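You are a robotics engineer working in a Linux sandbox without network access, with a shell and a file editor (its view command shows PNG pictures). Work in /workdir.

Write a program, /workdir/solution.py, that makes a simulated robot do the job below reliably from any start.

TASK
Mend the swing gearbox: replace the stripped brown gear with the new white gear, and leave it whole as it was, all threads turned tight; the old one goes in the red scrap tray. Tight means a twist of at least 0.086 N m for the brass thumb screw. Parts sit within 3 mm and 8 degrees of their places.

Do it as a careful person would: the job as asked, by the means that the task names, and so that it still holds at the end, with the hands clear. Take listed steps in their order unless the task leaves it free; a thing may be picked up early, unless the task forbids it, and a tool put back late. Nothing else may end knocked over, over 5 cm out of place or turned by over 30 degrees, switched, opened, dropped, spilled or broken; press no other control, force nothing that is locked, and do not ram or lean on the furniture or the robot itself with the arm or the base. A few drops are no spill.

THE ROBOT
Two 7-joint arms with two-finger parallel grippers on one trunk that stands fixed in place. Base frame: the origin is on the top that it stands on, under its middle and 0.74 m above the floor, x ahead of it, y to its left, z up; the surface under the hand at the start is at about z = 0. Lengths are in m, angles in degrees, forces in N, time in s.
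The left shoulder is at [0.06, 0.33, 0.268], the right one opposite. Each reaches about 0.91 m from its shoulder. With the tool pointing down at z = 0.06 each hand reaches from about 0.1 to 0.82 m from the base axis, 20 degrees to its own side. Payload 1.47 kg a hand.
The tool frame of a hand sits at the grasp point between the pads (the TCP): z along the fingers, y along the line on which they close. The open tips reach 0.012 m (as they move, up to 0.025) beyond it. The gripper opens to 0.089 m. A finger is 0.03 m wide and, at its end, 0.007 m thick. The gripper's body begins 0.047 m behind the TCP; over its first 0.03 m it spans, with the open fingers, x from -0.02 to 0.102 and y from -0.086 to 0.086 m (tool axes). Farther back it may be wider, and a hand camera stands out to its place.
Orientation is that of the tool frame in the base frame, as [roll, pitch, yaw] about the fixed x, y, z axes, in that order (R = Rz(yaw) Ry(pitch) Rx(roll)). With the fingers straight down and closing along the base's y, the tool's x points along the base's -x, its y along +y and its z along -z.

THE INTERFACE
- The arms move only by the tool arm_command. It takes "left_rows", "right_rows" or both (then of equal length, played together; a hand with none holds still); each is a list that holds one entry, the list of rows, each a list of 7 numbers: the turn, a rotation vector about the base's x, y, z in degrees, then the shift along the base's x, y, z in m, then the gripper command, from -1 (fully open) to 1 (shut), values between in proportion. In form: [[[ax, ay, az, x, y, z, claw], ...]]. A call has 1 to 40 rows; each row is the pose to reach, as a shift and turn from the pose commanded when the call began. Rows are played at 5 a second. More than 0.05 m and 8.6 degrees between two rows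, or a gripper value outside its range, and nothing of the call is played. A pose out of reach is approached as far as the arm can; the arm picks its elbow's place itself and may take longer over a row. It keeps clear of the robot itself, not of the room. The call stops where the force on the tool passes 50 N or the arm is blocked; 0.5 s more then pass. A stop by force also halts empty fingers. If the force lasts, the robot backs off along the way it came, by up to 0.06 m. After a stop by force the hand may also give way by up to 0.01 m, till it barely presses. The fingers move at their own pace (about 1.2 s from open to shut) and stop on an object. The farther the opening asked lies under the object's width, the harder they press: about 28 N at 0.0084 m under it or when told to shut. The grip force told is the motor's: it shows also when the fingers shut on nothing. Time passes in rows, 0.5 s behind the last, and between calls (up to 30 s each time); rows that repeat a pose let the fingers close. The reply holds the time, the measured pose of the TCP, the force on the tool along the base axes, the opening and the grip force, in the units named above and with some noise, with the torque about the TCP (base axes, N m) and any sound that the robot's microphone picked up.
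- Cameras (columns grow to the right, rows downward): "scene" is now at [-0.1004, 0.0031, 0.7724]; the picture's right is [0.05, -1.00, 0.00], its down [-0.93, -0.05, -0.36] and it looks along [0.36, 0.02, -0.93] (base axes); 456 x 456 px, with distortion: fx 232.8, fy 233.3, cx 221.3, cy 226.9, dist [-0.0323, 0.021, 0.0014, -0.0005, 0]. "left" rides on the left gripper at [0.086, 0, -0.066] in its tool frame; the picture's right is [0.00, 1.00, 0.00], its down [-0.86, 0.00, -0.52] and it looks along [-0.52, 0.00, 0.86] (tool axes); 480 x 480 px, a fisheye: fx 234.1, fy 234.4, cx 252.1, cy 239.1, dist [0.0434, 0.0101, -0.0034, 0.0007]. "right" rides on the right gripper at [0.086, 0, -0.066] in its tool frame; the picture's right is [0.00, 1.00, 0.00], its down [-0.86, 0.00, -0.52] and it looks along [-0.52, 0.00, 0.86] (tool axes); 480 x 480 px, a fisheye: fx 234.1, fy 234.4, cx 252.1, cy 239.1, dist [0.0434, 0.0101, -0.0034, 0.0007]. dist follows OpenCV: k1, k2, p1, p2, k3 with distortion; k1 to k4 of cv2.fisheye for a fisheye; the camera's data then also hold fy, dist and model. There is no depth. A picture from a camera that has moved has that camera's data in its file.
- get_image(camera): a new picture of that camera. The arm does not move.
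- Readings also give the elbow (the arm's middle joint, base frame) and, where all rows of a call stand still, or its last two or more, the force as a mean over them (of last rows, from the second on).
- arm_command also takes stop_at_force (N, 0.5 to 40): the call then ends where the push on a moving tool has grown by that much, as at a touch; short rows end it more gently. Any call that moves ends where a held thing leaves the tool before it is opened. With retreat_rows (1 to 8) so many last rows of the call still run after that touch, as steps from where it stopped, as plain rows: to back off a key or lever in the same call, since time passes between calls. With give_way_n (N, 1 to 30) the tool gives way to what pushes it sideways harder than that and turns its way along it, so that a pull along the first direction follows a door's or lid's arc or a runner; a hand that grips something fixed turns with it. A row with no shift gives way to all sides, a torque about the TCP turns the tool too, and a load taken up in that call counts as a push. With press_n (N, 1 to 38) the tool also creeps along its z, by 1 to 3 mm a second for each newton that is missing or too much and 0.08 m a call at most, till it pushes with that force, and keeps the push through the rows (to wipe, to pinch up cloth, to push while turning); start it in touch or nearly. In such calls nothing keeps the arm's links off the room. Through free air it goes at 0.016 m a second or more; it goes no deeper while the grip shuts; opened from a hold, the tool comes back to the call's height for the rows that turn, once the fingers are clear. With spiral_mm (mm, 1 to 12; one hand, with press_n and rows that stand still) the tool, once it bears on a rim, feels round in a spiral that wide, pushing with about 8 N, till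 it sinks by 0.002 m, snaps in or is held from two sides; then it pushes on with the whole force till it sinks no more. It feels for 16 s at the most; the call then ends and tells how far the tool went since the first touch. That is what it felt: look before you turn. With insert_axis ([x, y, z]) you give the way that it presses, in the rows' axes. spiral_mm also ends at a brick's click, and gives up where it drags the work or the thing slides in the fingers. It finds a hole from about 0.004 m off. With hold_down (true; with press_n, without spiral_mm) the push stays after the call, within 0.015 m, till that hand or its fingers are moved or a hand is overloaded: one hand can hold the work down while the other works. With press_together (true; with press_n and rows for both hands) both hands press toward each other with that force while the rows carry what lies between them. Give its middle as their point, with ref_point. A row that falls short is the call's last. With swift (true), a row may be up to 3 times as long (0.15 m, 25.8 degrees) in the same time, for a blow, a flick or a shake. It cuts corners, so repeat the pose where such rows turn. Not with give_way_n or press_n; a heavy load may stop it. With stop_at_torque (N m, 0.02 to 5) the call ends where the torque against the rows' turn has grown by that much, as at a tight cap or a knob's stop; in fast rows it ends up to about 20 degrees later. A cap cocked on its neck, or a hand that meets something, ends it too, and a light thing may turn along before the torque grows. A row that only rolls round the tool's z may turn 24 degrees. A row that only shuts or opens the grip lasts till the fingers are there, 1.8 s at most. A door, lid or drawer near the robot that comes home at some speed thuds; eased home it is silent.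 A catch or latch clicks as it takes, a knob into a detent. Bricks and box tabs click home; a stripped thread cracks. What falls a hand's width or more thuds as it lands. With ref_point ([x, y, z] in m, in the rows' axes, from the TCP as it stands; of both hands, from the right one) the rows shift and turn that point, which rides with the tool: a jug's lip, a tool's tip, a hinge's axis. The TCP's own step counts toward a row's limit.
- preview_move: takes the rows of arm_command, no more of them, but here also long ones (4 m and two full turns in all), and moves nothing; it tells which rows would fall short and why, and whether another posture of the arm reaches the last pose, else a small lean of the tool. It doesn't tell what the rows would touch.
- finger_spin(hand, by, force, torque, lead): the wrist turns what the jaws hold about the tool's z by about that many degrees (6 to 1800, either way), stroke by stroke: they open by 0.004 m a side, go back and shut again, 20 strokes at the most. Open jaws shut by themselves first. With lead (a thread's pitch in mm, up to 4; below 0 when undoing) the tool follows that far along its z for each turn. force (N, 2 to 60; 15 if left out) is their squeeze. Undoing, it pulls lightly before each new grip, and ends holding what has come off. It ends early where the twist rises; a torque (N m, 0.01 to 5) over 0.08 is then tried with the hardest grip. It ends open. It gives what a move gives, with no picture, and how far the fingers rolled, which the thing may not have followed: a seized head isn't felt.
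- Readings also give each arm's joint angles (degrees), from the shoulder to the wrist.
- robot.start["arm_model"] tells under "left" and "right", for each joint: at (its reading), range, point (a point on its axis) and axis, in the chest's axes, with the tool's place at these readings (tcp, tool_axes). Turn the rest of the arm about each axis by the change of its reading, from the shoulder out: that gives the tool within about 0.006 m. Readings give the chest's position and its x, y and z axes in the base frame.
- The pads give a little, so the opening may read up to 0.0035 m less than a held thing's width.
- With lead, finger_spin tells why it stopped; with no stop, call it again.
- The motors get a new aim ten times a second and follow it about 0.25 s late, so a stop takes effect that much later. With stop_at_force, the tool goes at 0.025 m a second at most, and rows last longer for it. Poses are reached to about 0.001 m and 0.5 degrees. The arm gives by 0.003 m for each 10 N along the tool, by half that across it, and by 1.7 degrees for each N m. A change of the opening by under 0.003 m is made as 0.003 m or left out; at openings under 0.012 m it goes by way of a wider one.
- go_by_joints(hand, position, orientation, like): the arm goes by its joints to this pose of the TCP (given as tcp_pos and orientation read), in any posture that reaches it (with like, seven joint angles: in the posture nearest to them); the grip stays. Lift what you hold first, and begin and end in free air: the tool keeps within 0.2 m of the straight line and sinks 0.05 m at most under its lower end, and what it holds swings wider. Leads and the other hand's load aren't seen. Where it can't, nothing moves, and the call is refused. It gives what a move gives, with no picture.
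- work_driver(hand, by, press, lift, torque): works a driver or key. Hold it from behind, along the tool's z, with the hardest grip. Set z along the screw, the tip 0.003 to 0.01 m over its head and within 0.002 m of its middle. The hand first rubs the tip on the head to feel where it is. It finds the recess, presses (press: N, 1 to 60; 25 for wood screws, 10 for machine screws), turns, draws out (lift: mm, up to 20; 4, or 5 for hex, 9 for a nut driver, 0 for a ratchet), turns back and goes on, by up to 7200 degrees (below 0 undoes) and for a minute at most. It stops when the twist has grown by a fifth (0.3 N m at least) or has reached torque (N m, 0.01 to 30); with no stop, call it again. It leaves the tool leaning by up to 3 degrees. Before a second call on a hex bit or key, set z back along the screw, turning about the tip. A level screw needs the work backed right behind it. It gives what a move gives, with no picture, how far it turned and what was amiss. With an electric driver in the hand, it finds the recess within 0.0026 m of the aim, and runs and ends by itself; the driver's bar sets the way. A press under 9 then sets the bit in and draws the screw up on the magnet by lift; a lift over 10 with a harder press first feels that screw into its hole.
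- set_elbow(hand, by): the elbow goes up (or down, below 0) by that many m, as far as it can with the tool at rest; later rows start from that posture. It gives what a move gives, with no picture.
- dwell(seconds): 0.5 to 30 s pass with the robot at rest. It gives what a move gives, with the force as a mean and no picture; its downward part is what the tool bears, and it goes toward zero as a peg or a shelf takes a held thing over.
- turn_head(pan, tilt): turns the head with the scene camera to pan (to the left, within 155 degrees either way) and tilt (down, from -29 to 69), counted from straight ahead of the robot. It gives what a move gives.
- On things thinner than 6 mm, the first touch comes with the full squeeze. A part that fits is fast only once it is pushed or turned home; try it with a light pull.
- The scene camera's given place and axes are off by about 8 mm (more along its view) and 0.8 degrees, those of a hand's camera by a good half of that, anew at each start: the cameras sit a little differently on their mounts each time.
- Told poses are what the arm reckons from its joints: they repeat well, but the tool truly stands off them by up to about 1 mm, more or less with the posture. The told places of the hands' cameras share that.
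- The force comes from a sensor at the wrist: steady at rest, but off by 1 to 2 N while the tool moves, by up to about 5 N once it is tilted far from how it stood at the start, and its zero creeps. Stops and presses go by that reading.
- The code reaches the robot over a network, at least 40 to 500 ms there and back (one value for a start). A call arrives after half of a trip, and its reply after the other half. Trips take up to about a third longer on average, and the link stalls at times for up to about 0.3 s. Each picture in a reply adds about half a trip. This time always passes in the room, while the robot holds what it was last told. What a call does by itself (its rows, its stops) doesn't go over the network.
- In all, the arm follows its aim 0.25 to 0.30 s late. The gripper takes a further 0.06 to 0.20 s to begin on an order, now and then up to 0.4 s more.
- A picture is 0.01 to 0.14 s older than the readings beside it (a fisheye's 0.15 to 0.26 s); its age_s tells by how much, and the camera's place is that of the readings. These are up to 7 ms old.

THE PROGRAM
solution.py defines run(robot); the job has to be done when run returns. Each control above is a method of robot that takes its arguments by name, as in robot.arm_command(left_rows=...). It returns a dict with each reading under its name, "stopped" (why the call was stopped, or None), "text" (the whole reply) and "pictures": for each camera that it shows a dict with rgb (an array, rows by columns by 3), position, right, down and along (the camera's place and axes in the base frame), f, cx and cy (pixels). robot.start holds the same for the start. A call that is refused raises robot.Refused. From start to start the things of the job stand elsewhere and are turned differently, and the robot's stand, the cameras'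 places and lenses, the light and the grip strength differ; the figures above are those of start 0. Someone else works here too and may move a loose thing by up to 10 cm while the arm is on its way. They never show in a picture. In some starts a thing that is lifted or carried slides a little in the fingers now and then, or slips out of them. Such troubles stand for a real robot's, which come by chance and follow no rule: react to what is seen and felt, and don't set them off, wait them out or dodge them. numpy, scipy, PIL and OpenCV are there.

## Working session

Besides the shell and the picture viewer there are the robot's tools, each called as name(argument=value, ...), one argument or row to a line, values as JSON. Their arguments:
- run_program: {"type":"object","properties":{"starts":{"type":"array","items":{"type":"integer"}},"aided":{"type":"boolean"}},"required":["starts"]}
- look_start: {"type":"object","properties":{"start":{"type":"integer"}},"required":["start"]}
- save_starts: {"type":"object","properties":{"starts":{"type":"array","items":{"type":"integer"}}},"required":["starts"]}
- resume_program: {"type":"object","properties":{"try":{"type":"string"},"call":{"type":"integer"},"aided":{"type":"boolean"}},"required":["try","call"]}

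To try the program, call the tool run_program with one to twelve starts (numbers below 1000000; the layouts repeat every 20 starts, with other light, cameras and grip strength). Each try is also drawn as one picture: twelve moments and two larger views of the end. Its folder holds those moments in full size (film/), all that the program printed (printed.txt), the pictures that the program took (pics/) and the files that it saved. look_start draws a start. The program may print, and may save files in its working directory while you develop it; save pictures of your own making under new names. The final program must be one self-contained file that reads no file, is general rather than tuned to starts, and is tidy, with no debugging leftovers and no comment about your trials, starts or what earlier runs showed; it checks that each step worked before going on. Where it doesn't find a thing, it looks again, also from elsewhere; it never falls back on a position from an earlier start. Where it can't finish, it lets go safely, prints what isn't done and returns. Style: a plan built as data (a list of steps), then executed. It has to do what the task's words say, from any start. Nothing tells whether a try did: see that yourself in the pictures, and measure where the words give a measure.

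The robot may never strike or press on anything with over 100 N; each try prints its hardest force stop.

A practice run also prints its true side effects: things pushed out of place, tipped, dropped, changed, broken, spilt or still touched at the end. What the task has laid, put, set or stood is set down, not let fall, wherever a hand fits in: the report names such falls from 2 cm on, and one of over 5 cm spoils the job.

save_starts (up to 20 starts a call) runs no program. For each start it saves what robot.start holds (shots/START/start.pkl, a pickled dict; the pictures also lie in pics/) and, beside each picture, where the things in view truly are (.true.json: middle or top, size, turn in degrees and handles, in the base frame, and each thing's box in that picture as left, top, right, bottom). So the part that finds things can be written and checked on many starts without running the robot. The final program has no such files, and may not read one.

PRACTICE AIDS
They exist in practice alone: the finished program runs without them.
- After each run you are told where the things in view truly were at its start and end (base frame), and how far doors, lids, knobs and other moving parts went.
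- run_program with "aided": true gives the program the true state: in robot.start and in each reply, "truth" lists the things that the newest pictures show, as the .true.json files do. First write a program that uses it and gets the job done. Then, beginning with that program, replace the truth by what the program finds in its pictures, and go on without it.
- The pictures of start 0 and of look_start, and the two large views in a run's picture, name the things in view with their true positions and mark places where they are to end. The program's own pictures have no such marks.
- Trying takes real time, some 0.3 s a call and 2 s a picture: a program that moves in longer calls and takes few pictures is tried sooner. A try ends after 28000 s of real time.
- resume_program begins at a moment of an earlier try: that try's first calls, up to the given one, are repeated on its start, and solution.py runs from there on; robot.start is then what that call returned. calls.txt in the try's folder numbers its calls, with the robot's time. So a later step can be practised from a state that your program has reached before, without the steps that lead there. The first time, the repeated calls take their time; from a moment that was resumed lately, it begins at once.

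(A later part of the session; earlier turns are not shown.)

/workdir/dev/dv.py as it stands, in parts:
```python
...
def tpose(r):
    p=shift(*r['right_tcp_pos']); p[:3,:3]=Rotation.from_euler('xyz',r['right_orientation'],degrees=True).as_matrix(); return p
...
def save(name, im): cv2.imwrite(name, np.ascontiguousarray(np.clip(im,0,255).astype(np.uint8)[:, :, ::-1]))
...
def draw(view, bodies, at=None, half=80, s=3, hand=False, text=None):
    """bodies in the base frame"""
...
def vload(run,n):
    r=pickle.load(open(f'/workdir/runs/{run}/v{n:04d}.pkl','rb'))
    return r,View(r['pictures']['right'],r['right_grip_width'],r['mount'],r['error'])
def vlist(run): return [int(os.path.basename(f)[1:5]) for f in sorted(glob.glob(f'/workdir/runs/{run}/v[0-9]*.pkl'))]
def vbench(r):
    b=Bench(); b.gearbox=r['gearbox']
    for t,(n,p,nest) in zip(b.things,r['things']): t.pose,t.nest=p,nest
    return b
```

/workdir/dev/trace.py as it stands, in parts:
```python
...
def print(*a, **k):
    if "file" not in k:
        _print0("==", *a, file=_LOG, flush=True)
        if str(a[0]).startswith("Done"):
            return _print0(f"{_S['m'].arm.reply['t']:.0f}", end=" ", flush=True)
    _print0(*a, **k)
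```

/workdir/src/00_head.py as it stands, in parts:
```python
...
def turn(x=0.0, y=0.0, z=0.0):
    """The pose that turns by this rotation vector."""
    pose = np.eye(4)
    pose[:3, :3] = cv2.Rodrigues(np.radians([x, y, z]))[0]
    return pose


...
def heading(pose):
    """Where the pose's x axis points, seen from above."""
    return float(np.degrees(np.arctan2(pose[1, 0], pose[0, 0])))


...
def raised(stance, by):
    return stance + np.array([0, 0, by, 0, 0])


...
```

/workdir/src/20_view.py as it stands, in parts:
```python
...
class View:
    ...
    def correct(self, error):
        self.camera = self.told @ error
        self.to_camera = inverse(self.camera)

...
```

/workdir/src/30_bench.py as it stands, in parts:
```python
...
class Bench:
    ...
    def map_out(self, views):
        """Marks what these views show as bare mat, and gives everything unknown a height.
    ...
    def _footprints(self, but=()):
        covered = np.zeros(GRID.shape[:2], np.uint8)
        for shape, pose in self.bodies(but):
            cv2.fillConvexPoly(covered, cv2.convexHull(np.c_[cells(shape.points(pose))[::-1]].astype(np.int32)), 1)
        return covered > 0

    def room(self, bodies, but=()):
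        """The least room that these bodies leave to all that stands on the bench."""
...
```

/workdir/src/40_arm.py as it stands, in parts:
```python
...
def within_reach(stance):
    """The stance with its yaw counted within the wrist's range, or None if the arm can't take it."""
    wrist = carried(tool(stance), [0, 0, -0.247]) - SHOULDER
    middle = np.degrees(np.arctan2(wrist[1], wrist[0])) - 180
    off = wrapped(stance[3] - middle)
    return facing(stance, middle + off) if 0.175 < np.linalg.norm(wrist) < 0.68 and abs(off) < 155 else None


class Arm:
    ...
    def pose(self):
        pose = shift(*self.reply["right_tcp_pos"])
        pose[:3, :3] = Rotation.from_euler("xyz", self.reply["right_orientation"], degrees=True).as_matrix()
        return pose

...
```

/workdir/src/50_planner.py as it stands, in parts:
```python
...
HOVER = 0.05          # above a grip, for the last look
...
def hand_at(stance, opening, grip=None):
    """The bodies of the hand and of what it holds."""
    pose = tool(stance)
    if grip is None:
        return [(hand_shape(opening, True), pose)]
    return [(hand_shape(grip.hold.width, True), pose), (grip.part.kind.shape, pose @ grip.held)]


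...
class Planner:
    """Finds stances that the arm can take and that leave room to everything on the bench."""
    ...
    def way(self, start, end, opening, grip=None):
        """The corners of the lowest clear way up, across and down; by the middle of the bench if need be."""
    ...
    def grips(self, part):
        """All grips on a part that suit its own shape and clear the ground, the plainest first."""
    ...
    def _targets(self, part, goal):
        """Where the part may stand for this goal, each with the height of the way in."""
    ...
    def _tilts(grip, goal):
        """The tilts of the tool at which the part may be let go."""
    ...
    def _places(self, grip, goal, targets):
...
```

```bash
cd /workdir/dev; cat >> dv.py <<'EOF'
def vstate(run,n):
    """bench (with clutter), planner and view as at call n"""
    ns=vlist(run); r,v=vload(run,n); b=vbench(r)
    first=[k for k in ns if not np.allclose(vload(run,k)[0]['error'],np.eye(4))][0]
    r0=vload(run,first)[0]; b0=vbench(r0); views=[vload(run,k)[1] for k in ns if k<first]
    for w in views: w.correct(r0['error'])
    b0.map_out(views); b.clutter=b0.clutter
    class A:
        aim=np.r_[r['right_tcp_pos'],0,0]
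        def can_follow(self,c): return True
    A.aim[3]=heading(tpose(r)@turn(z=90))-90; A.aim=within_reach(A.aim)
    return b,Planner(b,A()),v,r
def named(b,n): return [t for t in b.things if t.name==n][0]
EOF
cat > u6.py <<'EOF'
from dv import *
print(vlist('015_start4')[-12:],vlist('015_start1')[-8:],vlist('015_start2')[-22:])
b,p,v,r=vstate('015_start4',476)
g=b.old_gear; print(g.pose[:3,3],g.nest,p.arm.aim)
for grip in islice(p.grips(g),4):
    print(grip.stance, p._tilts(grip,'tray'), [b.room(hand_at(raised(grip.stance,by),grip.hold.opening),but=[g]) for by in (0,.02,.05)], next(p._places(grip,'tray',p._targets(g,'tray')),None), p.way(p.arm.aim, raised(grip.stance,HOVER),grip.hold.opening))
im=np.dstack([np.clip(b.clutter*255/0.12,0,255)]*3); im[b._footprints(),0]=200
ims=[cv2.resize(im[::-1,::-1],(747,480))[:,:720]]
for n in (364,368,372):
    r,v=vload('015_start2',n); ims.append(draw(v,[],np.array([.308,-.123,.081]),half=80,s=3))
save('/workdir/v/u6.png',np.hstack(ims))
EOF
python3 u6.py
```

```text
[432, 443, 447, 456, 467, 472, 476, 480, 484, 488, 492, 496] [179, 184, 188, 192, 196, 200, 204, 208] [326, 330, 334, 337, 341, 346, 353, 364, 368, 373, 377, 381, 384, 387, 392, 395, 398, 401, 407, 410, 416, 419]
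[0.27660735 0.0208724  0.        ] loose [ 2.76500000e-01 -2.97000000e-02  1.30200000e-01 -9.00994764e+01
  0.00000000e+00]
[ 2.76607354e-01  2.08723966e-02  4.18000000e-02 -8.99109575e+01
  0.00000000e+00] [np.float64(0.0)] [np.float64(-0.0009147850483221878), np.float64(0.0125), np.float64(0.02980601108601602)] Place(stance=array([ 3.02734684e-01,  8.50371946e-02,  4.56000000e-02, -8.99109575e+01,
        0.00000000e+00]), entry=0.0) [array([ 2.76500000e-01, -2.97000000e-02,  1.30200000e-01, -9.00994764e+01,
        0.00000000e+00]), array([ 2.76607354e-01,  2.08723966e-02,  1.30200000e-01, -8.99109575e+01,
        0.00000000e+00]), array([ 2.76607354e-01,  2.08723966e-02,  9.18000000e-02, -8.99109575e+01,
        0.00000000e+00])]
[ 2.76607354e-01  2.08723966e-02  4.18000000e-02 -1.04910957e+02
  0.00000000e+00] [np.float64(0.0)] [np.float64(-0.0015910869239141867), np.float64(0.012500000000000004), np.float64(0.02932643328729527)] Place(stance=array([ 3.02734684e-01,  8.50371946e-02,  4.56000000e-02, -8.99109575e+01,
        0.00000000e+00]), entry=0.0) [array([ 2.76500000e-01, -2.97000000e-02,  1.30200000e-01, -9.00994764e+01,
        0.00000000e+00]), array([ 2.76607354e-01,  2.08723966e-02,  1.30200000e-01, -1.04910957e+02,
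        0.00000000e+00]), array([ 2.76607354e-01,  2.08723966e-02,  9.18000000e-02, -1.04910957e+02,
        0.00000000e+00])]
[ 2.76607354e-01  2.08723966e-02  4.18000000e-02 -7.49109575e+01
  0.00000000e+00] [np.float64(0.0)] [np.float64(-0.00304436888658639), np.float64(0.0125), np.float64(0.02699706188137256)] Place(stance=array([ 3.02734684e-01,  8.50371946e-02,  4.56000000e-02, -8.99109575e+01,
        0.00000000e+00]), entry=0.0) [array([ 2.76500000e-01, -2.97000000e-02,  1.30200000e-01, -9.00994764e+01,
        0.00000000e+00]), array([ 2.76607354e-01,  2.08723966e-02,  1.30200000e-01, -7.49109575e+01,
        0.00000000e+00]), array([ 2.76607354e-01,  2.08723966e-02,  9.18000000e-02, -7.49109575e+01,
        0.00000000e+00])]
[ 2.76607354e-01  2.08723966e-02  4.18000000e-02 -1.19910957e+02
  0.00000000e+00] [np.float64(0.0)] [np.float64(-0.0030990371548824773), np.float64(0.012500000000000004), np.float64(0.02743160822930904)] Place(stance=array([ 3.02734684e-01,  8.50371946e-02,  4.56000000e-02, -8.99109575e+01,
        0.00000000e+00]), entry=0.0) [array([ 2.76500000e-01, -2.97000000e-02,  1.30200000e-01, -9.00994764e+01,
        0.00000000e+00]), array([ 2.76607354e-01,  2.08723966e-02,  1.30200000e-01, -1.19910957e+02,
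        0.00000000e+00]), array([ 2.76607354e-01,  2.08723966e-02,  9.18000000e-02, -1.19910957e+02,
        0.00000000e+00])]Traceback (most recent call last):
  File "/workdir/dev/u6.py", line 10, in <module>
    r,v=vload('015_start2',n); ims.append(draw(v,[],np.array([.308,-.123,.081]),half=80,s=3))
        ~~~~~^^^^^^^^^^^^^^^^
  File "/workdir/dev/dv.py", line 44, in vload
    r=pickle.load(open(f'/workdir/runs/{run}/v{n:04d}.pkl','rb'))
                  ~~~~^^^^^^^^^^^^^^^^^^^^^^^^^^^^^^^^^^^^^^^^^^
FileNotFoundError: [Errno 2] No such file or directory: '/workdir/runs/015_start2/v0372.pkl'
```

View /workdir/v/u6.png

```text
The path /workdir/v/u6.png does not exist. Please provide a valid path.
```

```bash
cd /workdir; wc -l src/*.py; cat src/00_head.py src/10_shapes.py src/15_things.py
```

```text
   98 src/00_head.py
  116 src/10_shapes.py
  127 src/15_things.py
  210 src/20_view.py
  296 src/30_bench.py
  141 src/40_arm.py
  243 src/50_planner.py
  402 src/60_mender.py
   41 src/70_plan.py
 1674 total
"""Mend the swing gearbox: swap the stripped brown gear for the new white one.

The right arm does the job. Its hand camera finds every thing by laying the outline of a
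simple solid model on the edges in the picture. Lengths are in m, angles in degrees and
poses are 4 x 4 matrices in the robot's base frame.
"""
from contextlib import suppress
from dataclasses import dataclass
from functools import cached_property, lru_cache
from itertools import islice, product, takewhile

import cv2
import numpy as np
from scipy import ndimage
from scipy.spatial.transform import Rotation


class Trouble(Exception):
    """A step could not be done."""


class Mishap(Trouble):
    """Something went wrong that another try may put right."""


# ---------------------------------------------------------------------------- poses

def shift(x=0.0, y=0.0, z=0.0):
    pose = np.eye(4)
    pose[:3, 3] = x, y, z
    return pose


def turn(x=0.0, y=0.0, z=0.0):
    """The pose that turns by this rotation vector."""
    pose = np.eye(4)
    pose[:3, :3] = cv2.Rodrigues(np.radians([x, y, z]))[0]
    return pose


def inverse(pose):
    return np.linalg.inv(pose)


def carried(pose, points):
    """Points of a frame, given in the frame that the pose is counted in."""
    return np.asarray(points, float) @ pose[:3, :3].T + pose[:3, 3]


def turn_between(a, b):
    """The rotation vector, about the base's axes, that leads from pose a to pose b."""
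    return Rotation.from_matrix(b[:3, :3] @ a[:3, :3].T).as_rotvec(degrees=True)


def heading(pose):
    """Where the pose's x axis points, seen from above."""
    return float(np.degrees(np.arctan2(pose[1, 0], pose[0, 0])))


def lean(pose):
    """The angle between the pose's z axis and straight up."""
    return float(np.degrees(np.arccos(np.clip(pose[2, 2], -1, 1))))


def apart(a, b):
    """The distance between two poses, seen from above."""
    return float(np.linalg.norm(a[:2, 3] - b[:2, 3]))


def wrapped(angle):
    return (angle + 180.0) % 360.0 - 180.0


def tool(stance):
    """The tool's pose for a stance (x, y, z, yaw, tilt).

    The fingers point down and the camera rides behind them, facing yaw. A tilt above 0 lowers the camera.
    """
    return shift(*stance[:3]) @ turn(z=stance[3]) @ turn(y=180.0 - stance[4])


def raised(stance, by):
    return stance + np.array([0, 0, by, 0, 0])


def facing(stance, yaw):
    return np.array([*stance[:3], yaw, stance[4]])


def between(a, b, step, angle=7.5):
    """Even steps from stance a, which is left out, to stance b."""
    count = max(1, int(np.ceil(max(np.linalg.norm((b - a)[:3]) / step, np.linalg.norm((b - a)[3:]) / angle))))
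    return [a + (b - a) * (index + 1) / count for index in range(count)]


def ramp(value, low, high):
    return np.clip((value - low) / (high - low), 0, 1)


# ---------------------------------------------------------------------------- solid models

@dataclass
class Cylinder:
    radius: float
    low: float
    high: float
    x: float = 0.0
    y: float = 0.0

    def depth(self, points):
        """How deep the points lie inside; below 0 outside."""
        across = self.radius - np.hypot(points[:, 0] - self.x, points[:, 1] - self.y)
        return np.minimum(across, np.minimum(points[:, 2] - self.low, self.high - points[:, 2]))

    def entry(self, eye, rays, trim):
        """How far along each ray it is met; infinite where it is missed."""
        offset = eye[:2] - (self.x, self.y)
        square = rays[:, 0] ** 2 + rays[:, 1] ** 2 + 1e-12
        middle = -(rays[:, :2] @ offset) / square
        half = middle ** 2 - (offset @ offset - (self.radius - trim) ** 2) / square
        ends = (np.array([[self.low + trim], [self.high - trim]]) - eye[2]) / (rays[:, 2] + 1e-12)
        first = np.maximum(middle - np.sqrt(np.abs(half)), ends.min(0))
        last = np.minimum(middle + np.sqrt(np.abs(half)), ends.max(0))
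        return np.where((half > 0) & (first < last) & (last > 0), first, np.inf)

    def edges(self):
        return [circle(self.radius, z, self.x, self.y) for z in (self.low, self.high)]

    def flanks(self, eye):
        """The two lines along which its side turns out of sight."""
        offset = eye[:2] - (self.x, self.y)
        reach = np.linalg.norm(offset)
        if reach <= self.radius:
            return []
        angles = np.arctan2(offset[1], offset[0]) + np.arccos(self.radius / reach) * np.array([-1, 1])
        feet = np.c_[self.x + self.radius * np.cos(angles), self.y + self.radius * np.sin(angles)]
        return [line([*foot, self.low], [*foot, self.high]) for foot in feet]


@dataclass
class Box:
    low: tuple
    high: tuple

    def depth(self, points):
        return np.minimum(points - self.low, self.high - points).min(1)

    def entry(self, eye, rays, trim):
        ends = (np.array([np.add(self.low, trim), np.subtract(self.high, trim)]) - eye)[:, None] / (rays + 1e-12)
        first, last = ends.min(0).max(1), ends.max(0).min(1)
        return np.where((first < last) & (last > 0), first, np.inf)

    def edges(self):
        corners = np.array([[x, y, z] for x, y, z in np.ndindex(2, 2, 2)])
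        places = np.where(corners, self.high, self.low)
        return [line(places[i], places[j]) for i in range(8) for j in range(i)
                if np.abs(corners[i] - corners[j]).sum() == 1]

    def flanks(self, eye):
        return []


def circle(radius, z, x=0.0, y=0.0):
    """Points on a level circle, each followed by the circle's direction there."""
    angles = np.linspace(0, 2 * np.pi, int(np.clip(radius * 4000, 14, 48)), endpoint=False)
    cos, sin, flat = np.cos(angles), np.sin(angles), np.zeros_like(angles)
    return np.c_[x + radius * cos, y + radius * sin, z + flat, -sin, cos, flat]


def line(a, b):
    """Points on a line, each followed by its direction."""
    way = np.subtract(b, a)
    length = np.linalg.norm(way)
    count = int(length / 0.002)
    shares = (np.arange(count)[:, None] + 0.5) / max(count, 1)
    return np.c_[a + shares * way, np.tile(way / length, (count, 1))]


class Shape:
    """A body made of cylinders and boxes, with the rims of its holes as marks."""

    def __init__(self, solids, marks=()):
        self.solids = solids
        edges = [self._outer(edge, solid) for solid in solids for edge in solid.edges()]
        self.edges = np.vstack([*edges, *marks])

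    def _outer(self, edge, owner):
        for solid in self.solids:
            if solid is not owner:
                edge = edge[solid.depth(edge[:, :3]) < -1e-4]
        return edge

    def outline(self, eye):
        """All lines that may show as edges from the eye, hidden or not."""
        return np.vstack([self.edges, *(flank for solid in self.solids for flank in solid.flanks(eye))])

    def entry(self, pose, rays, trim=0.0):
        """How far along rays from the origin the body at this pose is met."""
        eye, rays = inverse(pose)[:3, 3], rays @ pose[:3, :3]
        return np.min([solid.entry(eye, rays, trim) for solid in self.solids], axis=0)

    def depth(self, pose, points):
        """How deep the points lie inside the body at this pose; below 0 outside."""
        points = carried(inverse(pose), points)
        return np.max([solid.depth(points) for solid in self.solids], axis=0)

    def points(self, pose):
        return carried(pose, self.edges[:, :3])


def gap_between(a, b):
    """The room between two bodies, each a shape with its pose; below 0 where they overlap."""
    return -max(a[0].depth(a[1], b[0].points(b[1])).max(), b[0].depth(b[1], a[0].points(a[1])).max())


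# ---------------------------------------------------------------------------- the hand and the things

WIDEST = 0.089
SHOULDER = np.array([0.06, -0.33, 0.268])
OWN_BODY = Shape([Cylinder(0.06, 0, 0.32, *SHOULDER[:2]), Cylinder(0.045, 0, 0.5)])


def tip_reach(opening):
    """How far the fingertips stand beyond the TCP at this opening."""
    return float(np.interp(opening, [0, 0.012, 0.026, 0.035, 0.05, WIDEST], [0.0245, 0.0253, 0.0253, 0.0246, 0.023, 0.0124]))


@lru_cache(maxsize=None)
def _hand_shape(opening, whole):
    tip, gap = tip_reach(opening), opening / 2
    solids = [Box((-0.02, -0.06, -0.09), (0.032, 0.06, -0.043))]
    for inner, outer, end in ((0, 0.0075, tip), (0.004, 0.02, tip - 0.02), (0.004, 0.044, tip - 0.042)):
        solids += [Box((-0.015, gap + inner, -0.06), (0.015, gap + outer, end)),
                   Box((-0.015, -gap - outer, -0.06), (0.015, -gap - inner, end))]
    if whole:
        solids += [Box((0, -0.028, -0.11), (0.102, 0.028, -0.047)), Cylinder(0.056, -0.17, -0.077), Cylinder(0.06, -0.26, -0.17)]
    return Shape(solids)


def hand_shape(opening, whole=False):
    """The hand in the tool frame: the whole of it, or only what its own camera sees."""
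    return _hand_shape(round(opening, 3), whole)


@dataclass
class Hold:
    """A round section of a part for the pads: its middle on the axis, its width, and how far the tips reach past."""
    height: float
    width: float
    depth: float

    @property
    def opening(self):
        return self.width + 0.01


@dataclass
class Kind:
    """What a thing is like. Its frame stands at the foot of its axis, z up."""
    shape: Shape
    colour: str
    height: float
    radius: float
    rests: tuple = (0,)        # the leans at which it stays lying
    holds: tuple = ()          # the first is the one for fitting it
    round: bool = True
    rights_itself: float = 0   # let go at up to this lean, it comes to stand

    def resting(self, lean_angle, azimuth=0.0):
        """Its pose on the ground, with the middle of its axis over the origin and its top leaning to azimuth."""
        pose = turn(z=azimuth) @ turn(y=lean_angle) @ shift(z=-self.height / 2)
        lift = self.height / 2 if lean_angle % 180 == 0 else -self.shape.points(pose)[:, 2].min()
        return shift(z=lift) @ pose

    def middle(self, pose):
        return carried(pose, [0, 0, self.height / 2])


def gear_kind(colour, hub):
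    shape = Shape([Cylinder(0.0127, 0.0002, 0.0096), Cylinder(hub / 2, 0.0096, 0.026)],
                  [circle(0.0034, 0.026), circle(0.0034, 0.0002)])
    return Kind(shape, colour, 0.026, 0.014, (0, 90, 109, 180), (Hold(0.021, hub, 0.0045), Hold(0.005, 0.025, 0.004)),
                rights_itself=25)


EAR = 0.04           # from the shaft to each screw
PITCH = 0.0008
THREAD_TURNS = 5.6
BLOCK_HOLE = 0.022   # from the screw block's middle to each hole

NEW_GEAR = gear_kind("pale", 0.014)
OLD_GEAR = gear_kind("brown", 0.0133)
KNOB = Kind(Shape([Cylinder(0.0098, 0.0012, 0.0196)], [circle(0.0034, 0.0012)]),
            "dark", 0.02, 0.012, (0, 90, 180), (Hold(0.01, 0.0198, 0.008),), rights_itself=20)
SCREW = Kind(Shape([Cylinder(0.002, 0.001, 0.0082), Cylinder(0.0049, 0.0082, 0.0164), Cylinder(0.0087, 0.0164, 0.0278)]),
             "brass", 0.028, 0.012, (0, 67, 180), (Hold(0.022, 0.018, 0.0055),))
COVER = Kind(Shape([Box((-0.028, -0.0503, 0), (0.028, 0.0237, 0.003)), Box((-0.0482, -0.009, 0), (0.0482, 0.009, 0.003)),
                    Cylinder(0.012, 0.003, 0.017)],
                   [circle(0.0033, 0.017), circle(0.0026, 0.003, -EAR), circle(0.0026, 0.003, EAR)]),
             "pale", 0.017, 0.045, holds=(Hold(0.01, 0.0235, 0.0053),), round=False)
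BLOCK = Kind(Shape([Box((-0.04, -0.02, 0), (0.04, 0.02, 0.018))],
                   [circle(0.0027, 0.018, -BLOCK_HOLE), circle(0.0027, 0.018, BLOCK_HOLE)]),
             "wood", 0.018, 0.035, round=False)
TRAY = Kind(Shape([Box((-0.05, -0.04, 0), (0.05, 0.04, 0.024))]), "red", 0.024, 0.05, round=False)
TRAY_WALLS = Shape([Box((-0.05, -0.04, 0), (0.05, 0.04, 0.004)),
                    Box((-0.05, -0.04, 0), (-0.046, 0.04, 0.024)), Box((0.046, -0.04, 0), (0.05, 0.04, 0.024)),
                    Box((-0.05, -0.04, 0), (0.05, -0.036, 0.024)), Box((-0.05, 0.036, 0), (0.05, 0.04, 0.024))])

# The gearbox's frame stands on the bench under the long shaft, x along the screws, y toward the motor.
STAND = Shape([Box((-0.045, -0.0448, 0), (0.0797, 0.1053, 0.022)), Box((-0.0216, 0.055, 0.022), (0.0586, 0.069, 0.1006))])
WORKS = Shape([Box((-0.028, -0.05, 0.022), (0.028, 0.024, 0.055)), Cylinder(0.003, 0.055, 0.106),
               Box((-0.028, -0.05, 0.055), (0.028, -0.047, 0.0715)), Box((-0.028, 0.021, 0.055), (0.028, 0.024, 0.0715)),
               Box((-0.048, -0.008, 0.055), (-0.025, 0.008, 0.0715)), Box((0.025, -0.008, 0.055), (0.048, 0.008, 0.0715)),
               Box((-0.028, -0.05, 0.055), (-0.025, 0.024, 0.0715)), Box((0.025, -0.05, 0.055), (0.028, 0.024, 0.0715)),
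               Box((-0.004, 0.025, 0.022), (0.041, 0.036, 0.082)), Box((-0.014, 0.036, 0.022), (0.051, 0.098, 0.094)),
               Box((0.015, 0.098, 0.057), (0.022, 0.16, 0.065))])
FIXING_TABS = Shape([Box((0.007, -0.066, 0), (0.028, 0.126, 0.005))])
SHAFT_TOP = 0.106
COVER_TOP = 0.075


@dataclass(eq=False)
class Thing:
    name: str
    kind: Kind
    seat: np.ndarray = None    # its place in the gearbox's frame
    rise: float = 0.0          # how far above that it stands till it is pressed or screwed home
    pose: np.ndarray = None    # where it was last known to be
    nest: str = "loose"        # "seat", "block", "hand", "loose", or "fallen": loose in a pose measured from several sides
    firm: bool = False         # pressed on or screwed in
    missed_at: tuple = ()      # where a close look didn't show it

    @property
    def is_plain(self):
        """Whether one view is enough to tell how it stands."""
        return self.nest != "loose" or lean(self.pose) < 1 and self.pose[2, 3] < 0.005

    @property
    def body(self):
        return (TRAY_WALLS if self.kind is TRAY else self.kind.shape), self.pose
```

```bash
cd /workdir; cat src/20_view.py
```

```text
# ---------------------------------------------------------------------------- pictures

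CELL = 0.002
CORNER = np.array([0.0, -0.64])
GRID = CORNER + CELL * np.stack(np.meshgrid(np.arange(360), np.arange(560), indexing="ij"), axis=-1)
GRID_HEIGHT = 0.01


def cells(points):
    """The index of the bench's grid under each point."""
    index = np.rint((np.asarray(points)[..., :2] - CORNER) / CELL).astype(int)
    return tuple(np.moveaxis(np.clip(index, 0, np.subtract(GRID.shape[:2], 1)), -1, 0))


def level(xy, z):
    return np.concatenate([xy, np.full((*xy.shape[:-1], 1), z)], axis=-1)


def camera_pose(picture):
    pose = shift(*picture["position"])
    pose[:3, :3] = Rotation.from_matrix(np.c_[picture["right"], picture["down"], picture["along"]]).as_matrix()
    return pose


def sample(image, pixels):
    pixels = pixels.astype(np.float32)
    return cv2.remap(image, pixels[..., 0], pixels[..., 1], cv2.INTER_LINEAR)


class View:
    """A picture of the hand's fisheye camera.

    The mount is where the camera is meant to sit on the tool; the error is how far it sits off that.
    """

    def __init__(self, picture, opening, mount, error):
        self.rgb = cv2.GaussianBlur(picture["rgb"].astype(np.float32), (0, 0), 0.7)
        self.focal = np.array([picture["f"], picture["fy"]])
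        self.centre = np.array([picture["cx"], picture["cy"]])
        self.lens = np.asarray(picture["dist"], float)
        self.told = camera_pose(picture)
        self.tool = self.told @ inverse(mount)
        self.hand = hand_shape(opening)
        self.correct(error)

    def correct(self, error):
        self.camera = self.told @ error
        self.to_camera = inverse(self.camera)

    def _bent(self, angle):
        return angle * np.polyval([*self.lens[::-1], 1.0], angle ** 2)

    def pixels(self, points):
        """The pixels of points that are given in the camera's frame."""
        aside = np.maximum(np.linalg.norm(points[..., :2], axis=-1, keepdims=True), 1e-9)
        angle = np.minimum(np.arctan2(aside, points[..., 2:]), 1.6)
        return self.centre + self.focal * points[..., :2] * self._bent(angle) / aside

    def project(self, points):
        return self.pixels(carried(self.to_camera, points))

    def shows(self, points, hand_margin=0.0):
        """Which of these points of the camera's frame lie well within the picture and clear of the hand."""
        pixels = self.pixels(points)
        shown = np.all((pixels > 5) & (pixels < np.subtract(self.rgb.shape[1::-1], 6)), axis=-1)
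        shown &= np.linalg.norm((pixels - self.centre) / self.focal, axis=-1) < 1.08
        shown[shown] = self.hand.entry(self.to_camera @ self.tool, points[shown], -hand_margin) > 1
        return shown

    @cached_property
    def shown(self):
        """Which cells of the bench's grid the picture shows."""
        return self.shows(carried(self.to_camera, level(GRID, GRID_HEIGHT)), 0.002)

    @cached_property
    def colours(self):
        """For each colour, how well each pixel fits it. Colours are judged against the green of the mat."""
        tones = np.log(self.rgb + 2)
        near = self.shown & (np.abs(GRID[..., 0] - 0.27) < 0.17) & (np.abs(GRID[..., 1] + 0.05) < 0.45)
        bench = sample(tones, self.project(level(GRID, GRID_HEIGHT)))[near if near.sum() > 500 else self.shown]
        green = bench[:, 1] - bench[:, 0]
        tones = tones - np.median(bench[np.abs(green - np.percentile(green, 88)) < 0.06], axis=0)
        light, red, yellow = tones.mean(-1), tones[..., 0] - tones[..., 1], tones[..., 1] - tones[..., 2]
        mat = 1 - ramp(np.hypot(red, yellow), 0.07, 0.15)
        grey = (1 - mat) * ramp(red, 0.42, 0.34) * ramp(np.abs(yellow), 0.24, 0.16)
        return {
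            "mat": mat * ramp(light, -1.3, -1.0),
            "pale": grey * ramp(light, -0.75, -0.25),
            "dark": np.maximum(grey * ramp(light, -0.05, -0.3), ramp(light, -0.8, -1.1) * ramp(yellow, 0.3, 0.2)),
            "brass": ramp(yellow, 0.42, 0.58) * ramp(red, 0.8, 0.7),
            "wood": ramp(red, 0.28, 0.36) * ramp(red, 0.62, 0.54) * ramp(yellow, 0.12, 0.2) * ramp(yellow, 0.6, 0.5),
            "brown": ramp(red, 0.4, 0.5) * ramp(yellow, 0.18, 0.32),
            "red": ramp(red, 0.6, 0.85) * ramp(yellow, 0.45, 0.3),
        }

    def top(self, colour, z=GRID_HEIGHT):
        """How well the picture fits a colour over the bench's grid, taken at height z."""
        return sample(self.colours[colour], self.project(level(GRID, z))) * self.shown

    def contour(self, scene, around=()):
        """For each body of a scene in the camera's frame: its edge points in sight, with their directions."""
        blockers = [*scene, *((shape, self.to_camera @ pose) for shape, pose in around)]
        found = []
        for shape, pose in scene:
            outline = shape.outline(inverse(pose)[:3, 3])
            points = carried(pose, outline[:, :3])
            seen = self.shows(points, 0.0005)
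            for other, other_pose in blockers:
                seen &= other.entry(other_pose, points, 0.00005) > 1
            found.append(outline[seen])
        return found

    def normals(self, outline, pose):
        """The pixels of outline points, and the picture's direction across the outline at each."""
        pixels = self.pixels(carried(pose, outline[:, :3]))
        along = self.pixels(carried(pose, outline[:, :3] + 1e-4 * outline[:, 3:])) - pixels
        along /= np.maximum(np.linalg.norm(along, axis=1, keepdims=True), 1e-9)
        return pixels, along[:, ::-1] * (1, -1)

    def contrast(self, pixels, normals, offsets):
        """The change of colour per pixel across each outline point, at these offsets from it."""
        def colours(at):
            spots = pixels[:, None] + normals[:, None] * at[None, :, None]
            beside = normals[:, None, ::-1] * (0.8, -0.8)
            return sample(self.rgb, spots + beside) + sample(self.rgb, spots - beside)
        return np.linalg.norm(colours(offsets + 0.6) - colours(offsets - 0.6), axis=-1) / 2.4


@dataclass
class Fit:
    values: np.ndarray
    support: float = 0.0   # the share of the outline that lies on an edge
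    count: int = 0         # the number of outline points in sight


def nearest_edges(view, pixels, normals, reach):
    """For each outline point: the offset of the likeliest edge within about reach pixels, and its weight."""
    offsets = np.arange(-2 * reach - 1, 2 * reach + 1.01, 0.5)
    contrast = view.contrast(pixels, normals, offsets)
    before, here, after = contrast[:, :-2], contrast[:, 1:-1], contrast[:, 2:]
    merit = np.where((here > before) & (here >= after), here / (here + 12), 0.0)
    merit *= np.exp(-0.5 * (offsets[1:-1] / reach) ** 2)
    best = np.arange(len(pixels)), merit.argmax(1)
    fine = 0.25 * (after - before)[best] / np.maximum((2 * here - before - after)[best], 1e-6)
    weight = np.where(merit[best] > 0, ramp(here[best], 2, 9), 0.0)
    return offsets[1:-1][best[1]] + np.clip(fine, -0.25, 0.25), weight


def fit_outline(views, scene, start, spread, reaches=(3, 2, 1.5, 1, 1), around=()):
    """Moves the values from start till the outlines of scene(values, view) lie on the views' edges.

    The scene is a list of shapes with their poses in the camera's frame. Spread tells how far each
    value may be off. The bodies around, given in the base frame, only hide things.
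    """
    start, spread = np.array(start, float), np.array(spread, float)
    fit = Fit(start)
    for reach in reaches:
        slopes, gaps, weights = [], [], []
        for view in views:
            bodies = scene(fit.values, view)
            nudged = [scene(fit.values + 0.01 * step, view) for step in np.diag(spread)]
            for index, outline in enumerate(view.contour(bodies, around)):
                if len(outline):
                    pixels, normals = view.normals(outline, bodies[index][1])
                    moves = [view.pixels(carried(other[index][1], outline[:, :3])) - pixels for other in nudged]
                    gap, weight = nearest_edges(view, pixels, normals, reach)
                    slopes.append(100 * np.sum(np.array(moves) * normals, axis=-1).T)
                    gaps.append(gap)
                    weights.append(weight)
        if not gaps:
            return Fit(fit.values)
        slope, gap, weight = np.vstack(slopes), np.concatenate(gaps), np.concatenate(weights)
        step = np.zeros(len(start))
        for _ in range(6):
            trust = weight / (1 + ((gap - slope @ step) / (0.5 * reach)) ** 2) ** 2
            normal = slope.T @ (slope * trust[:, None]) + np.eye(len(start))
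            step = np.linalg.solve(normal, slope.T @ (gap * trust) - (fit.values - start) / spread)
        fit = Fit(fit.values + step * spread, float(np.mean(weight * (np.abs(gap - slope @ step) < 0.8))), len(gap))
    return fit


def fit_pose(views, kind, pose, spread, around=(), reaches=(3, 2, 1.5, 1, 1)):
    """Refines a thing's pose: shifts along and turns about the base's axes, within spread. Gives the pose and the fit."""
    middle = shift(*kind.middle(pose))
    rest = inverse(middle) @ pose
    free = np.nonzero(spread)[0]

    def placed(values):
        change = np.zeros(6)
        change[free] = values
        return shift(*change[:3]) @ middle @ turn(*change[3:]) @ rest

    fit = fit_outline(views, lambda values, view: [(kind.shape, view.to_camera @ placed(values))],
                      np.zeros(len(free)), np.array(spread)[free], reaches, around)
    return placed(fit.values), fit


def colour_share(view, kind, pose, around=()):
    """How much of what would show of a thing at this pose has its colour."""
    corners = kind.shape.points(view.to_camera @ pose)
    pairs = np.random.default_rng(0).integers(len(corners), size=(2, 400))
    points = corners[pairs].mean(0)
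    reach = kind.shape.entry(view.to_camera @ pose, points)
    seen = np.isfinite(reach) & view.shows(points)
    for shape, other in around:
        seen &= shape.entry(view.to_camera @ other, points) > reach
    if seen.sum() < 60:
        return 0.0
    return float(sample(view.colours[kind.colour], view.pixels(points[seen])[None]).mean())
```

```bash
cd /workdir; cat src/30_bench.py
```

```text
# ---------------------------------------------------------------------------- what is known of the bench

LOOK_ALIKE = [{"pale"}, {"brass", "brown"}]


@dataclass
class Sighting:
    merit: float
    pose: np.ndarray
    nest: str = "loose"


class Bench:
    """The things on the bench and the room between them, as the pictures showed them."""

    def __init__(self):
        self.knob = Thing("knob", KNOB, shift(z=0.095), 0.0014)
        self.screws = [Thing(name, SCREW, shift(x, 0, 0.067), PITCH * THREAD_TURNS)
                       for name, x in (("near screw", -EAR), ("far screw", EAR))]
        self.cover = Thing("cover", COVER, shift(z=0.072))
        self.old_gear = Thing("brown gear", OLD_GEAR, shift(z=0.056))
        self.new_gear = Thing("white gear", NEW_GEAR, shift(z=0.056))
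        self.block = Thing("screw block", BLOCK)
        self.tray = Thing("scrap tray", TRAY)
        self.things = [self.knob, *self.screws, self.cover, self.old_gear, self.new_gear, self.block, self.tray]
        self.gearbox = None
        self.clutter = np.zeros(GRID.shape[:2])

    def seat_of(self, part):
        return self.gearbox @ part.seat

    def holes(self):
        """The poses of screws that stand in the block."""
        return [self.block.pose @ shift(side * BLOCK_HOLE, 0, 0.01) for side in (-1, 1)]

    def bodies(self, but=()):
        fixed = [] if self.gearbox is None else [(shape, self.gearbox) for shape in (STAND, WORKS, FIXING_TABS)]
        return fixed + [thing.body for thing in self.things
                        if thing.pose is not None and thing.nest != "hand" and thing not in but]

    def note(self, thing, sighting):
        """Takes in where a thing was seen. Screws that stand in the block go along with it."""
        if thing is self.block and thing.pose is not None:
            if abs(wrapped(heading(sighting.pose) - heading(thing.pose))) > 90:
                sighting.pose = sighting.pose @ turn(z=180)
            for screw in self.screws:
                if screw.nest == "block":
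                    screw.pose = sighting.pose @ inverse(thing.pose) @ screw.pose
        thing.pose, thing.nest = sighting.pose, sighting.nest

    # -- room

    def map_out(self, views):
        """Marks what these views show as bare mat, and gives everything unknown a height.

        Small things count as 3 cm high. What fills the far side is the leaflet, whose face leans back.
        """
        known = ndimage.binary_dilation(self._footprints(), iterations=8)
        for view in views:
            known |= ndimage.binary_opening(view.top("mat", 0) > 0.6, iterations=2)
        taken = ndimage.binary_opening(~known, iterations=2)
        wide = ndimage.binary_opening(taken, np.ones((35, 35))) & (GRID[..., 0] > 0.3)
        tall = ndimage.binary_dilation(wide, np.ones((3, 3)), iterations=12, mask=taken)
        behind = CELL * np.cumsum(tall, axis=0) * tall
        self.clutter = ndimage.maximum_filter(np.maximum(0.03 * taken, np.minimum(2.8 * behind, 0.275)), size=7)

    def _footprints(self, but=()):
        covered = np.zeros(GRID.shape[:2], np.uint8)
        for shape, pose in self.bodies(but):
            cv2.fillConvexPoly(covered, cv2.convexHull(np.c_[cells(shape.points(pose))[::-1]].astype(np.int32)), 1)
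        return covered > 0

    def room(self, bodies, but=()):
        """The least room that these bodies leave to all that stands on the bench."""
        least = 0.05
        for body in bodies:
            points = body[0].points(body[1])
            under = self.clutter[cells(points)]
            least = min(least, (points[:, 2] - under)[under > 0].min(initial=least))
            low, high = points.min(0) - least, points.max(0) + least
            for other in [*self.bodies(but), (OWN_BODY, np.eye(4))]:
                corners = other[0].points(other[1])
                if np.all(corners.max(0) > low) and np.all(corners.min(0) < high):
                    least = min(least, gap_between(body, other))
        return least

    def bare_spots(self, part):
        """Places on the mat with room for a part, the handiest first."""
        size = np.hypot(*part.kind.shape.edges[:, :2].T).max()
        bare = CELL * ndimage.distance_transform_edt(~self._footprints([part]) & (self.clutter == 0)) - size
        reach = np.linalg.norm(GRID - SHOULDER[:2], axis=-1)
        merit = np.minimum(bare, 0.05) - 0.2 * np.linalg.norm(GRID - self.gearbox[:2, 3], axis=-1)
        merit = np.where(bare > 0.015, merit - 0.5 * np.abs(reach - np.clip(reach, 0.26, 0.45)), -1)
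        spots = []
        while merit.max() > -1 and len(spots) < 6:
            spots.append(GRID.reshape(-1, 2)[merit.argmax()])
            merit[np.linalg.norm(GRID - spots[-1], axis=-1) < 0.05] = -1
        return spots

    def avoid(self, pose):
        """Marks a place where something unknown was felt."""
        near = np.linalg.norm(GRID - pose[:2, 3], axis=-1) < 0.02
        self.clutter[near] = np.maximum(self.clutter[near], 0.03)

    def is_at(self, part, goal):
        middle = part.kind.middle(part.pose)
        if goal == "tray":
            return TRAY.shape.depth(self.tray.pose, middle[None])[0] > 0.003
        if goal == "mat":
            return middle[2] < 0.02
        return part.nest == goal

    # -- finding things

    def find_gearbox(self, views):
        """Takes the gearbox to be where most of the views show it. False if none does."""
        poses = [seen.pose for seen in map(self._gearbox_in, views) if seen.merit > 0.15]
        if poses:
            marks = np.array([carried(pose, [0, 0.05, 0]) for pose in poses])
            typical = poses[np.linalg.norm(marks - marks[:, None], axis=-1).sum(0).argmin()]
            self._set_gearbox(shift(*np.median(poses, axis=0)[:2, 3]) @ turn(z=heading(typical)))
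        return bool(poses)

    @staticmethod
    def _gearbox_in(view):
        """The best match for a dark knob between two brass heads, over a pale cover."""
        def around(colour, z):
            return cv2.GaussianBlur(view.top(colour, z), (0, 0), 0.004 / CELL)
        brass, dark, pale = around("brass", 0.095), around("dark", 0.115), around("pale", 0.075)
        places = GRID[dark > 0.4]
        best = Sighting(0.0, None)
        for angle in range(-180, 180, 3) if len(places) else ():
            def at(x, y):
                return cells(places + carried(turn(z=angle), [x, y, 0])[:2])
            merit = dark[at(0, 0)] * brass[at(-EAR, 0)] * brass[at(EAR, 0)] * pale[at(-0.018, -0.04)] * pale[at(0.018, -0.04)]
            if merit.max() > best.merit:
                best = Sighting(float(merit.max()), shift(*places[merit.argmax()]) @ turn(z=angle))
        return best

    def measure_gearbox(self, views):
        """Fits the closed gearbox and the camera's error on its mount to views from several sides."""
        parts = [self.knob, self.cover, *self.screws]

        def error(values):
            return shift(*values[3:6]) @ turn(*values[6:])

        def scene(values, view):
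            box = inverse(view.told @ error(values)) @ shift(*values[:2]) @ turn(z=values[2])
            return [(STAND, box), *((part.kind.shape, box @ part.seat) for part in parts)]

        start = [*self.gearbox[:2, 3], heading(self.gearbox), *np.zeros(6)]
        spread = [0.008, 0.008, 4, 0.005, 0.005, 0.005, 0.6, 0.6, 0.6]
        fit = fit_outline(views, scene, start, spread, (14, 12, 10, 8, 6, 4, 3, 2, 1.5, 1, 1), [(WORKS, self.gearbox)])
        self._set_gearbox(shift(*fit.values[:2]) @ turn(z=fit.values[2]))
        return error(fit.values), fit.support

    def _set_gearbox(self, pose):
        self.gearbox = pose
        for part in (self.knob, self.cover, self.old_gear, *self.screws):
            part.pose, part.nest, part.firm = self.seat_of(part), "seat", part.kind in (KNOB, SCREW)

    def find(self, thing, view):
        """The likeliest sighting of a thing in a view, or None."""
        around = self.bodies(but=[thing])
        sightings = [self._in_nest(thing, view, pose, nest, around) for pose, nest in self._nests(thing)]
        for place in self._peaks(thing.kind, view):
            sightings += self._loose(thing, view, place, around)
        sightings = [seen for seen in sightings if seen is not None and not self._is_other(thing, seen)]
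        for seen in sightings:
            seen.merit -= 0.2 * sum(apart(seen.pose, missed) < 0.015 for missed in thing.missed_at)
            if thing.pose is not None:
                seen.merit += 0.2 * ramp(apart(seen.pose, thing.pose), 0.15, 0)
        return max((seen for seen in sightings if seen.merit > 1.1), key=lambda seen: seen.merit, default=None)

    def _nests(self, thing):
        if thing.seat is None:
            return []
        seat = self.seat_of(thing)
        nests = [(seat @ turn(z=angle), "seat") for angle in ((0,) if thing.kind.round else range(-24, 25, 4))]
        if thing.kind is SCREW:
            nests += [(seat @ shift(z=thing.rise), "seat"), *((hole, "block") for hole in self.holes())]
        if thing.nest == "fallen":
            nests.append((thing.pose, "fallen"))
        return nests

    def _is_other(self, thing, seen):
        """Whether something else is known to be there."""
        middle = thing.kind.middle(seen.pose)
        loose = seen.nest == "loose"
        if loose and thing.pose is not None and self.clutter[cells(middle)] > 0:
            return True
        if thing.kind.colour == "pale" and FIXING_TABS.depth(self.gearbox, middle[None] - (0, 0, 0.013))[0] > -0.003:
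            return True
        return any(other is not thing and other.nest != "hand" and other.pose is not None
                   and (other.kind is thing.kind or loose and {other.kind.colour, thing.kind.colour} in LOOK_ALIKE)
                   and other.kind.shape.depth(other.pose, middle[None])[0] > -0.003 for other in self.things)

    def _in_nest(self, thing, view, pose, nest, around):
        if np.linalg.norm(pose[:3, 3] - view.camera[:3, 3]) > 0.3:
            return None
        kind = thing.kind
        spread = (0.0003, 0.0003, 0.002, 0, 0, 0 if kind.round else 3) if nest == "seat" else (0.002, 0.002, 0, 0, 0, 0)
        found, fit = fit_pose([view], kind, pose, spread, around, (4, 3, 2, 1.5, 1, 1))
        share = colour_share(view, kind, found, around)
        if fit.count < 25 or fit.support < 0.35 or share < 0.45 or np.linalg.norm(found[:3, 3] - pose[:3, 3]) > 0.004:
            return None
        if abs(found[2, 3] - pose[2, 3]) < 0.001:
            found[2, 3] = pose[2, 3]
        return Sighting(fit.support + share + 0.3, found, nest)

    @staticmethod
    def _peaks(kind, view):
        """Places of the grid where a patch of the thing's colour and size stands out."""
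        colour = view.top(kind.colour)
        size = 0.6 * kind.radius / CELL
        response = cv2.GaussianBlur(colour, (0, 0), size) - cv2.GaussianBlur(colour, (0, 0), 2.5 * size)
        peaks = (response == ndimage.maximum_filter(response, int(3 * size))) & (response > 0.1)
        return GRID[peaks][np.argsort(-response[peaks])[:14]]

    def _loose(self, thing, view, place, around):
        """Sightings near a place of the grid, one for each way in which the thing may rest there."""
        kind, eye = thing.kind, view.camera[:3, 3]
        ray = np.append(place, GRID_HEIGHT) - eye
        ground = 0.0
        if kind.holds:
            reach = min(shape.entry(shift(*-eye) @ pose, ray[None])[0] for shape, pose in around)
            ground = eye[2] + reach * ray[2] if np.isfinite(reach) else 0.0

        def on_ray(spot, z):
            return eye[:2] + (spot - eye[:2]) * (eye[2] - z) / (eye[2] - GRID_HEIGHT)

        half = int((1.5 * kind.radius + 0.018) / CELL * eye[2] / max(eye[2] - ground, 0.05))
        slack = int((0.4 * kind.radius + 0.006) / CELL)
        steps = CELL * np.arange(-half - slack, half + slack + 1)
        patch = level(place + np.stack(np.meshgrid(steps, steps, indexing="ij"), axis=-1), GRID_HEIGHT)
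        shown = view.shows(carried(view.to_camera, patch), 0.001)
        colour, mat = (sample(view.colours[name], view.project(patch)) * shown for name in (kind.colour, "mat"))
        rays = (patch[slack:-slack, slack:-slack] - eye).reshape(-1, 3)
        sightings = []
        for lean_angle in kind.rests:
            if kind is SCREW and lean_angle == 0:
                continue
            trials = []
            for azimuth in (0,) if kind.round and lean_angle % 180 == 0 else range(0, 360, 15):
                rest = shift(z=ground) @ kind.resting(lean_angle, azimuth)
                height = kind.middle(rest)[2]
                inner = np.isfinite(kind.shape.entry(shift(*-eye) @ shift(*on_ray(place, height)) @ rest, rays))
                inner = inner.reshape(2 * half + 1, -1).astype(np.float32)
                ring = cv2.dilate(inner, np.ones((7, 7))) - inner
                if inner.sum() and ring.sum():
                    match = cv2.matchTemplate(colour, inner / inner.sum() - ring / ring.sum(), cv2.TM_CCORR)
                    i, j = np.unravel_index(match.argmax(), match.shape)
                    on_mat = np.sum(mat[i:i + len(ring), j:j + len(ring)] * ring) / ring.sum()
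                    if match[i, j] > 0.3 and (ground > 0 or on_mat > 0.2):
                        spot = on_ray(place + CELL * np.array([i - slack, j - slack]), height)
                        trials.append((float(match[i, j]), shift(*spot) @ rest))
            for match, pose in sorted(trials, key=lambda trial: -trial[0])[:3]:
                spread = (0.003, 0.003, 0, 0, 0, 0 if kind.round and lean_angle % 180 == 0 else 10)
                pose, fit = fit_pose([view], kind, pose, spread, around, (4, 3, 2, 1.5, 1, 1))
                if fit.count >= 20 and fit.support > 0.3:
                    sightings.append(Sighting(match + fit.support, pose))
        return sightings

    def find_fallen(self, part, views):
        """The pose of a part that may lie any way round, from close views on several sides; None if they don't show it."""
        kind, around = part.kind, self.bodies(but=[part])
        steps = np.arange(-0.016, 0.017, 0.002)
        points = kind.middle(part.pose) + np.stack(np.meshgrid(steps, steps, 1.5 * steps), axis=-1).reshape(-1, 3)
        agreed = np.ones(len(points))
        for view in views:
            blur = 0.4 * kind.radius * view.focal[0] / np.linalg.norm(kind.middle(part.pose) - view.camera[:3, 3])
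            agreed *= 0.1 + sample(cv2.GaussianBlur(view.colours[kind.colour], (0, 0), blur), view.project(points)[None])[0]
        middle = shift(*points[agreed.argmax()])

        def fitted(pose, reaches):
            pose, fit = fit_pose(views, kind, pose, (0.003, 0.003, 0.003, 12, 12, 12), around, reaches)
            share = np.mean([colour_share(view, kind, pose, around) for view in views])
            return Sighting(fit.support * (fit.count > 50) + share, pose, "fallen")

        starts = [middle @ turn(z=azimuth) @ turn(y=angle) @ shift(z=-kind.height / 2) for angle in range(0, 181, 22)
                  for azimuth in np.linspace(0, 360, int(1 + 14 * np.sin(np.radians(angle))), endpoint=False)]
        if not kind.round:
            starts = [part.pose @ turn(x, y, z) for x, y, z in product((-20, 0, 20), (-20, 0, 20), (-15, 0, 15))]
        rough = sorted((fitted(pose, (6, 4, 2)) for pose in [part.pose, *starts]), key=lambda seen: -seen.merit)
        best = max((fitted(seen.pose, (3, 2, 1.5, 1, 1)) for seen in rough[:8]), key=lambda seen: seen.merit)
        return best if best.merit > 1.1 else None

    def follow(self, thing, view, load):
        """Refines the pose of a thing that lies half hidden under the hand. False if it is no longer there."""
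        around = [*self.bodies(but=[thing]), load]
        pose, fit = fit_pose([view], thing.kind, thing.pose, (0.002, 0.002, 0, 0, 0, 2), around, (5, 4, 3, 2, 1.5, 1, 1))
        if fit.support < 0.3 or apart(pose, thing.pose) > 0.005 or colour_share(view, thing.kind, pose, around) < 0.5:
            return False
        self.note(thing, Sighting(fit.support, pose))
        return True
```

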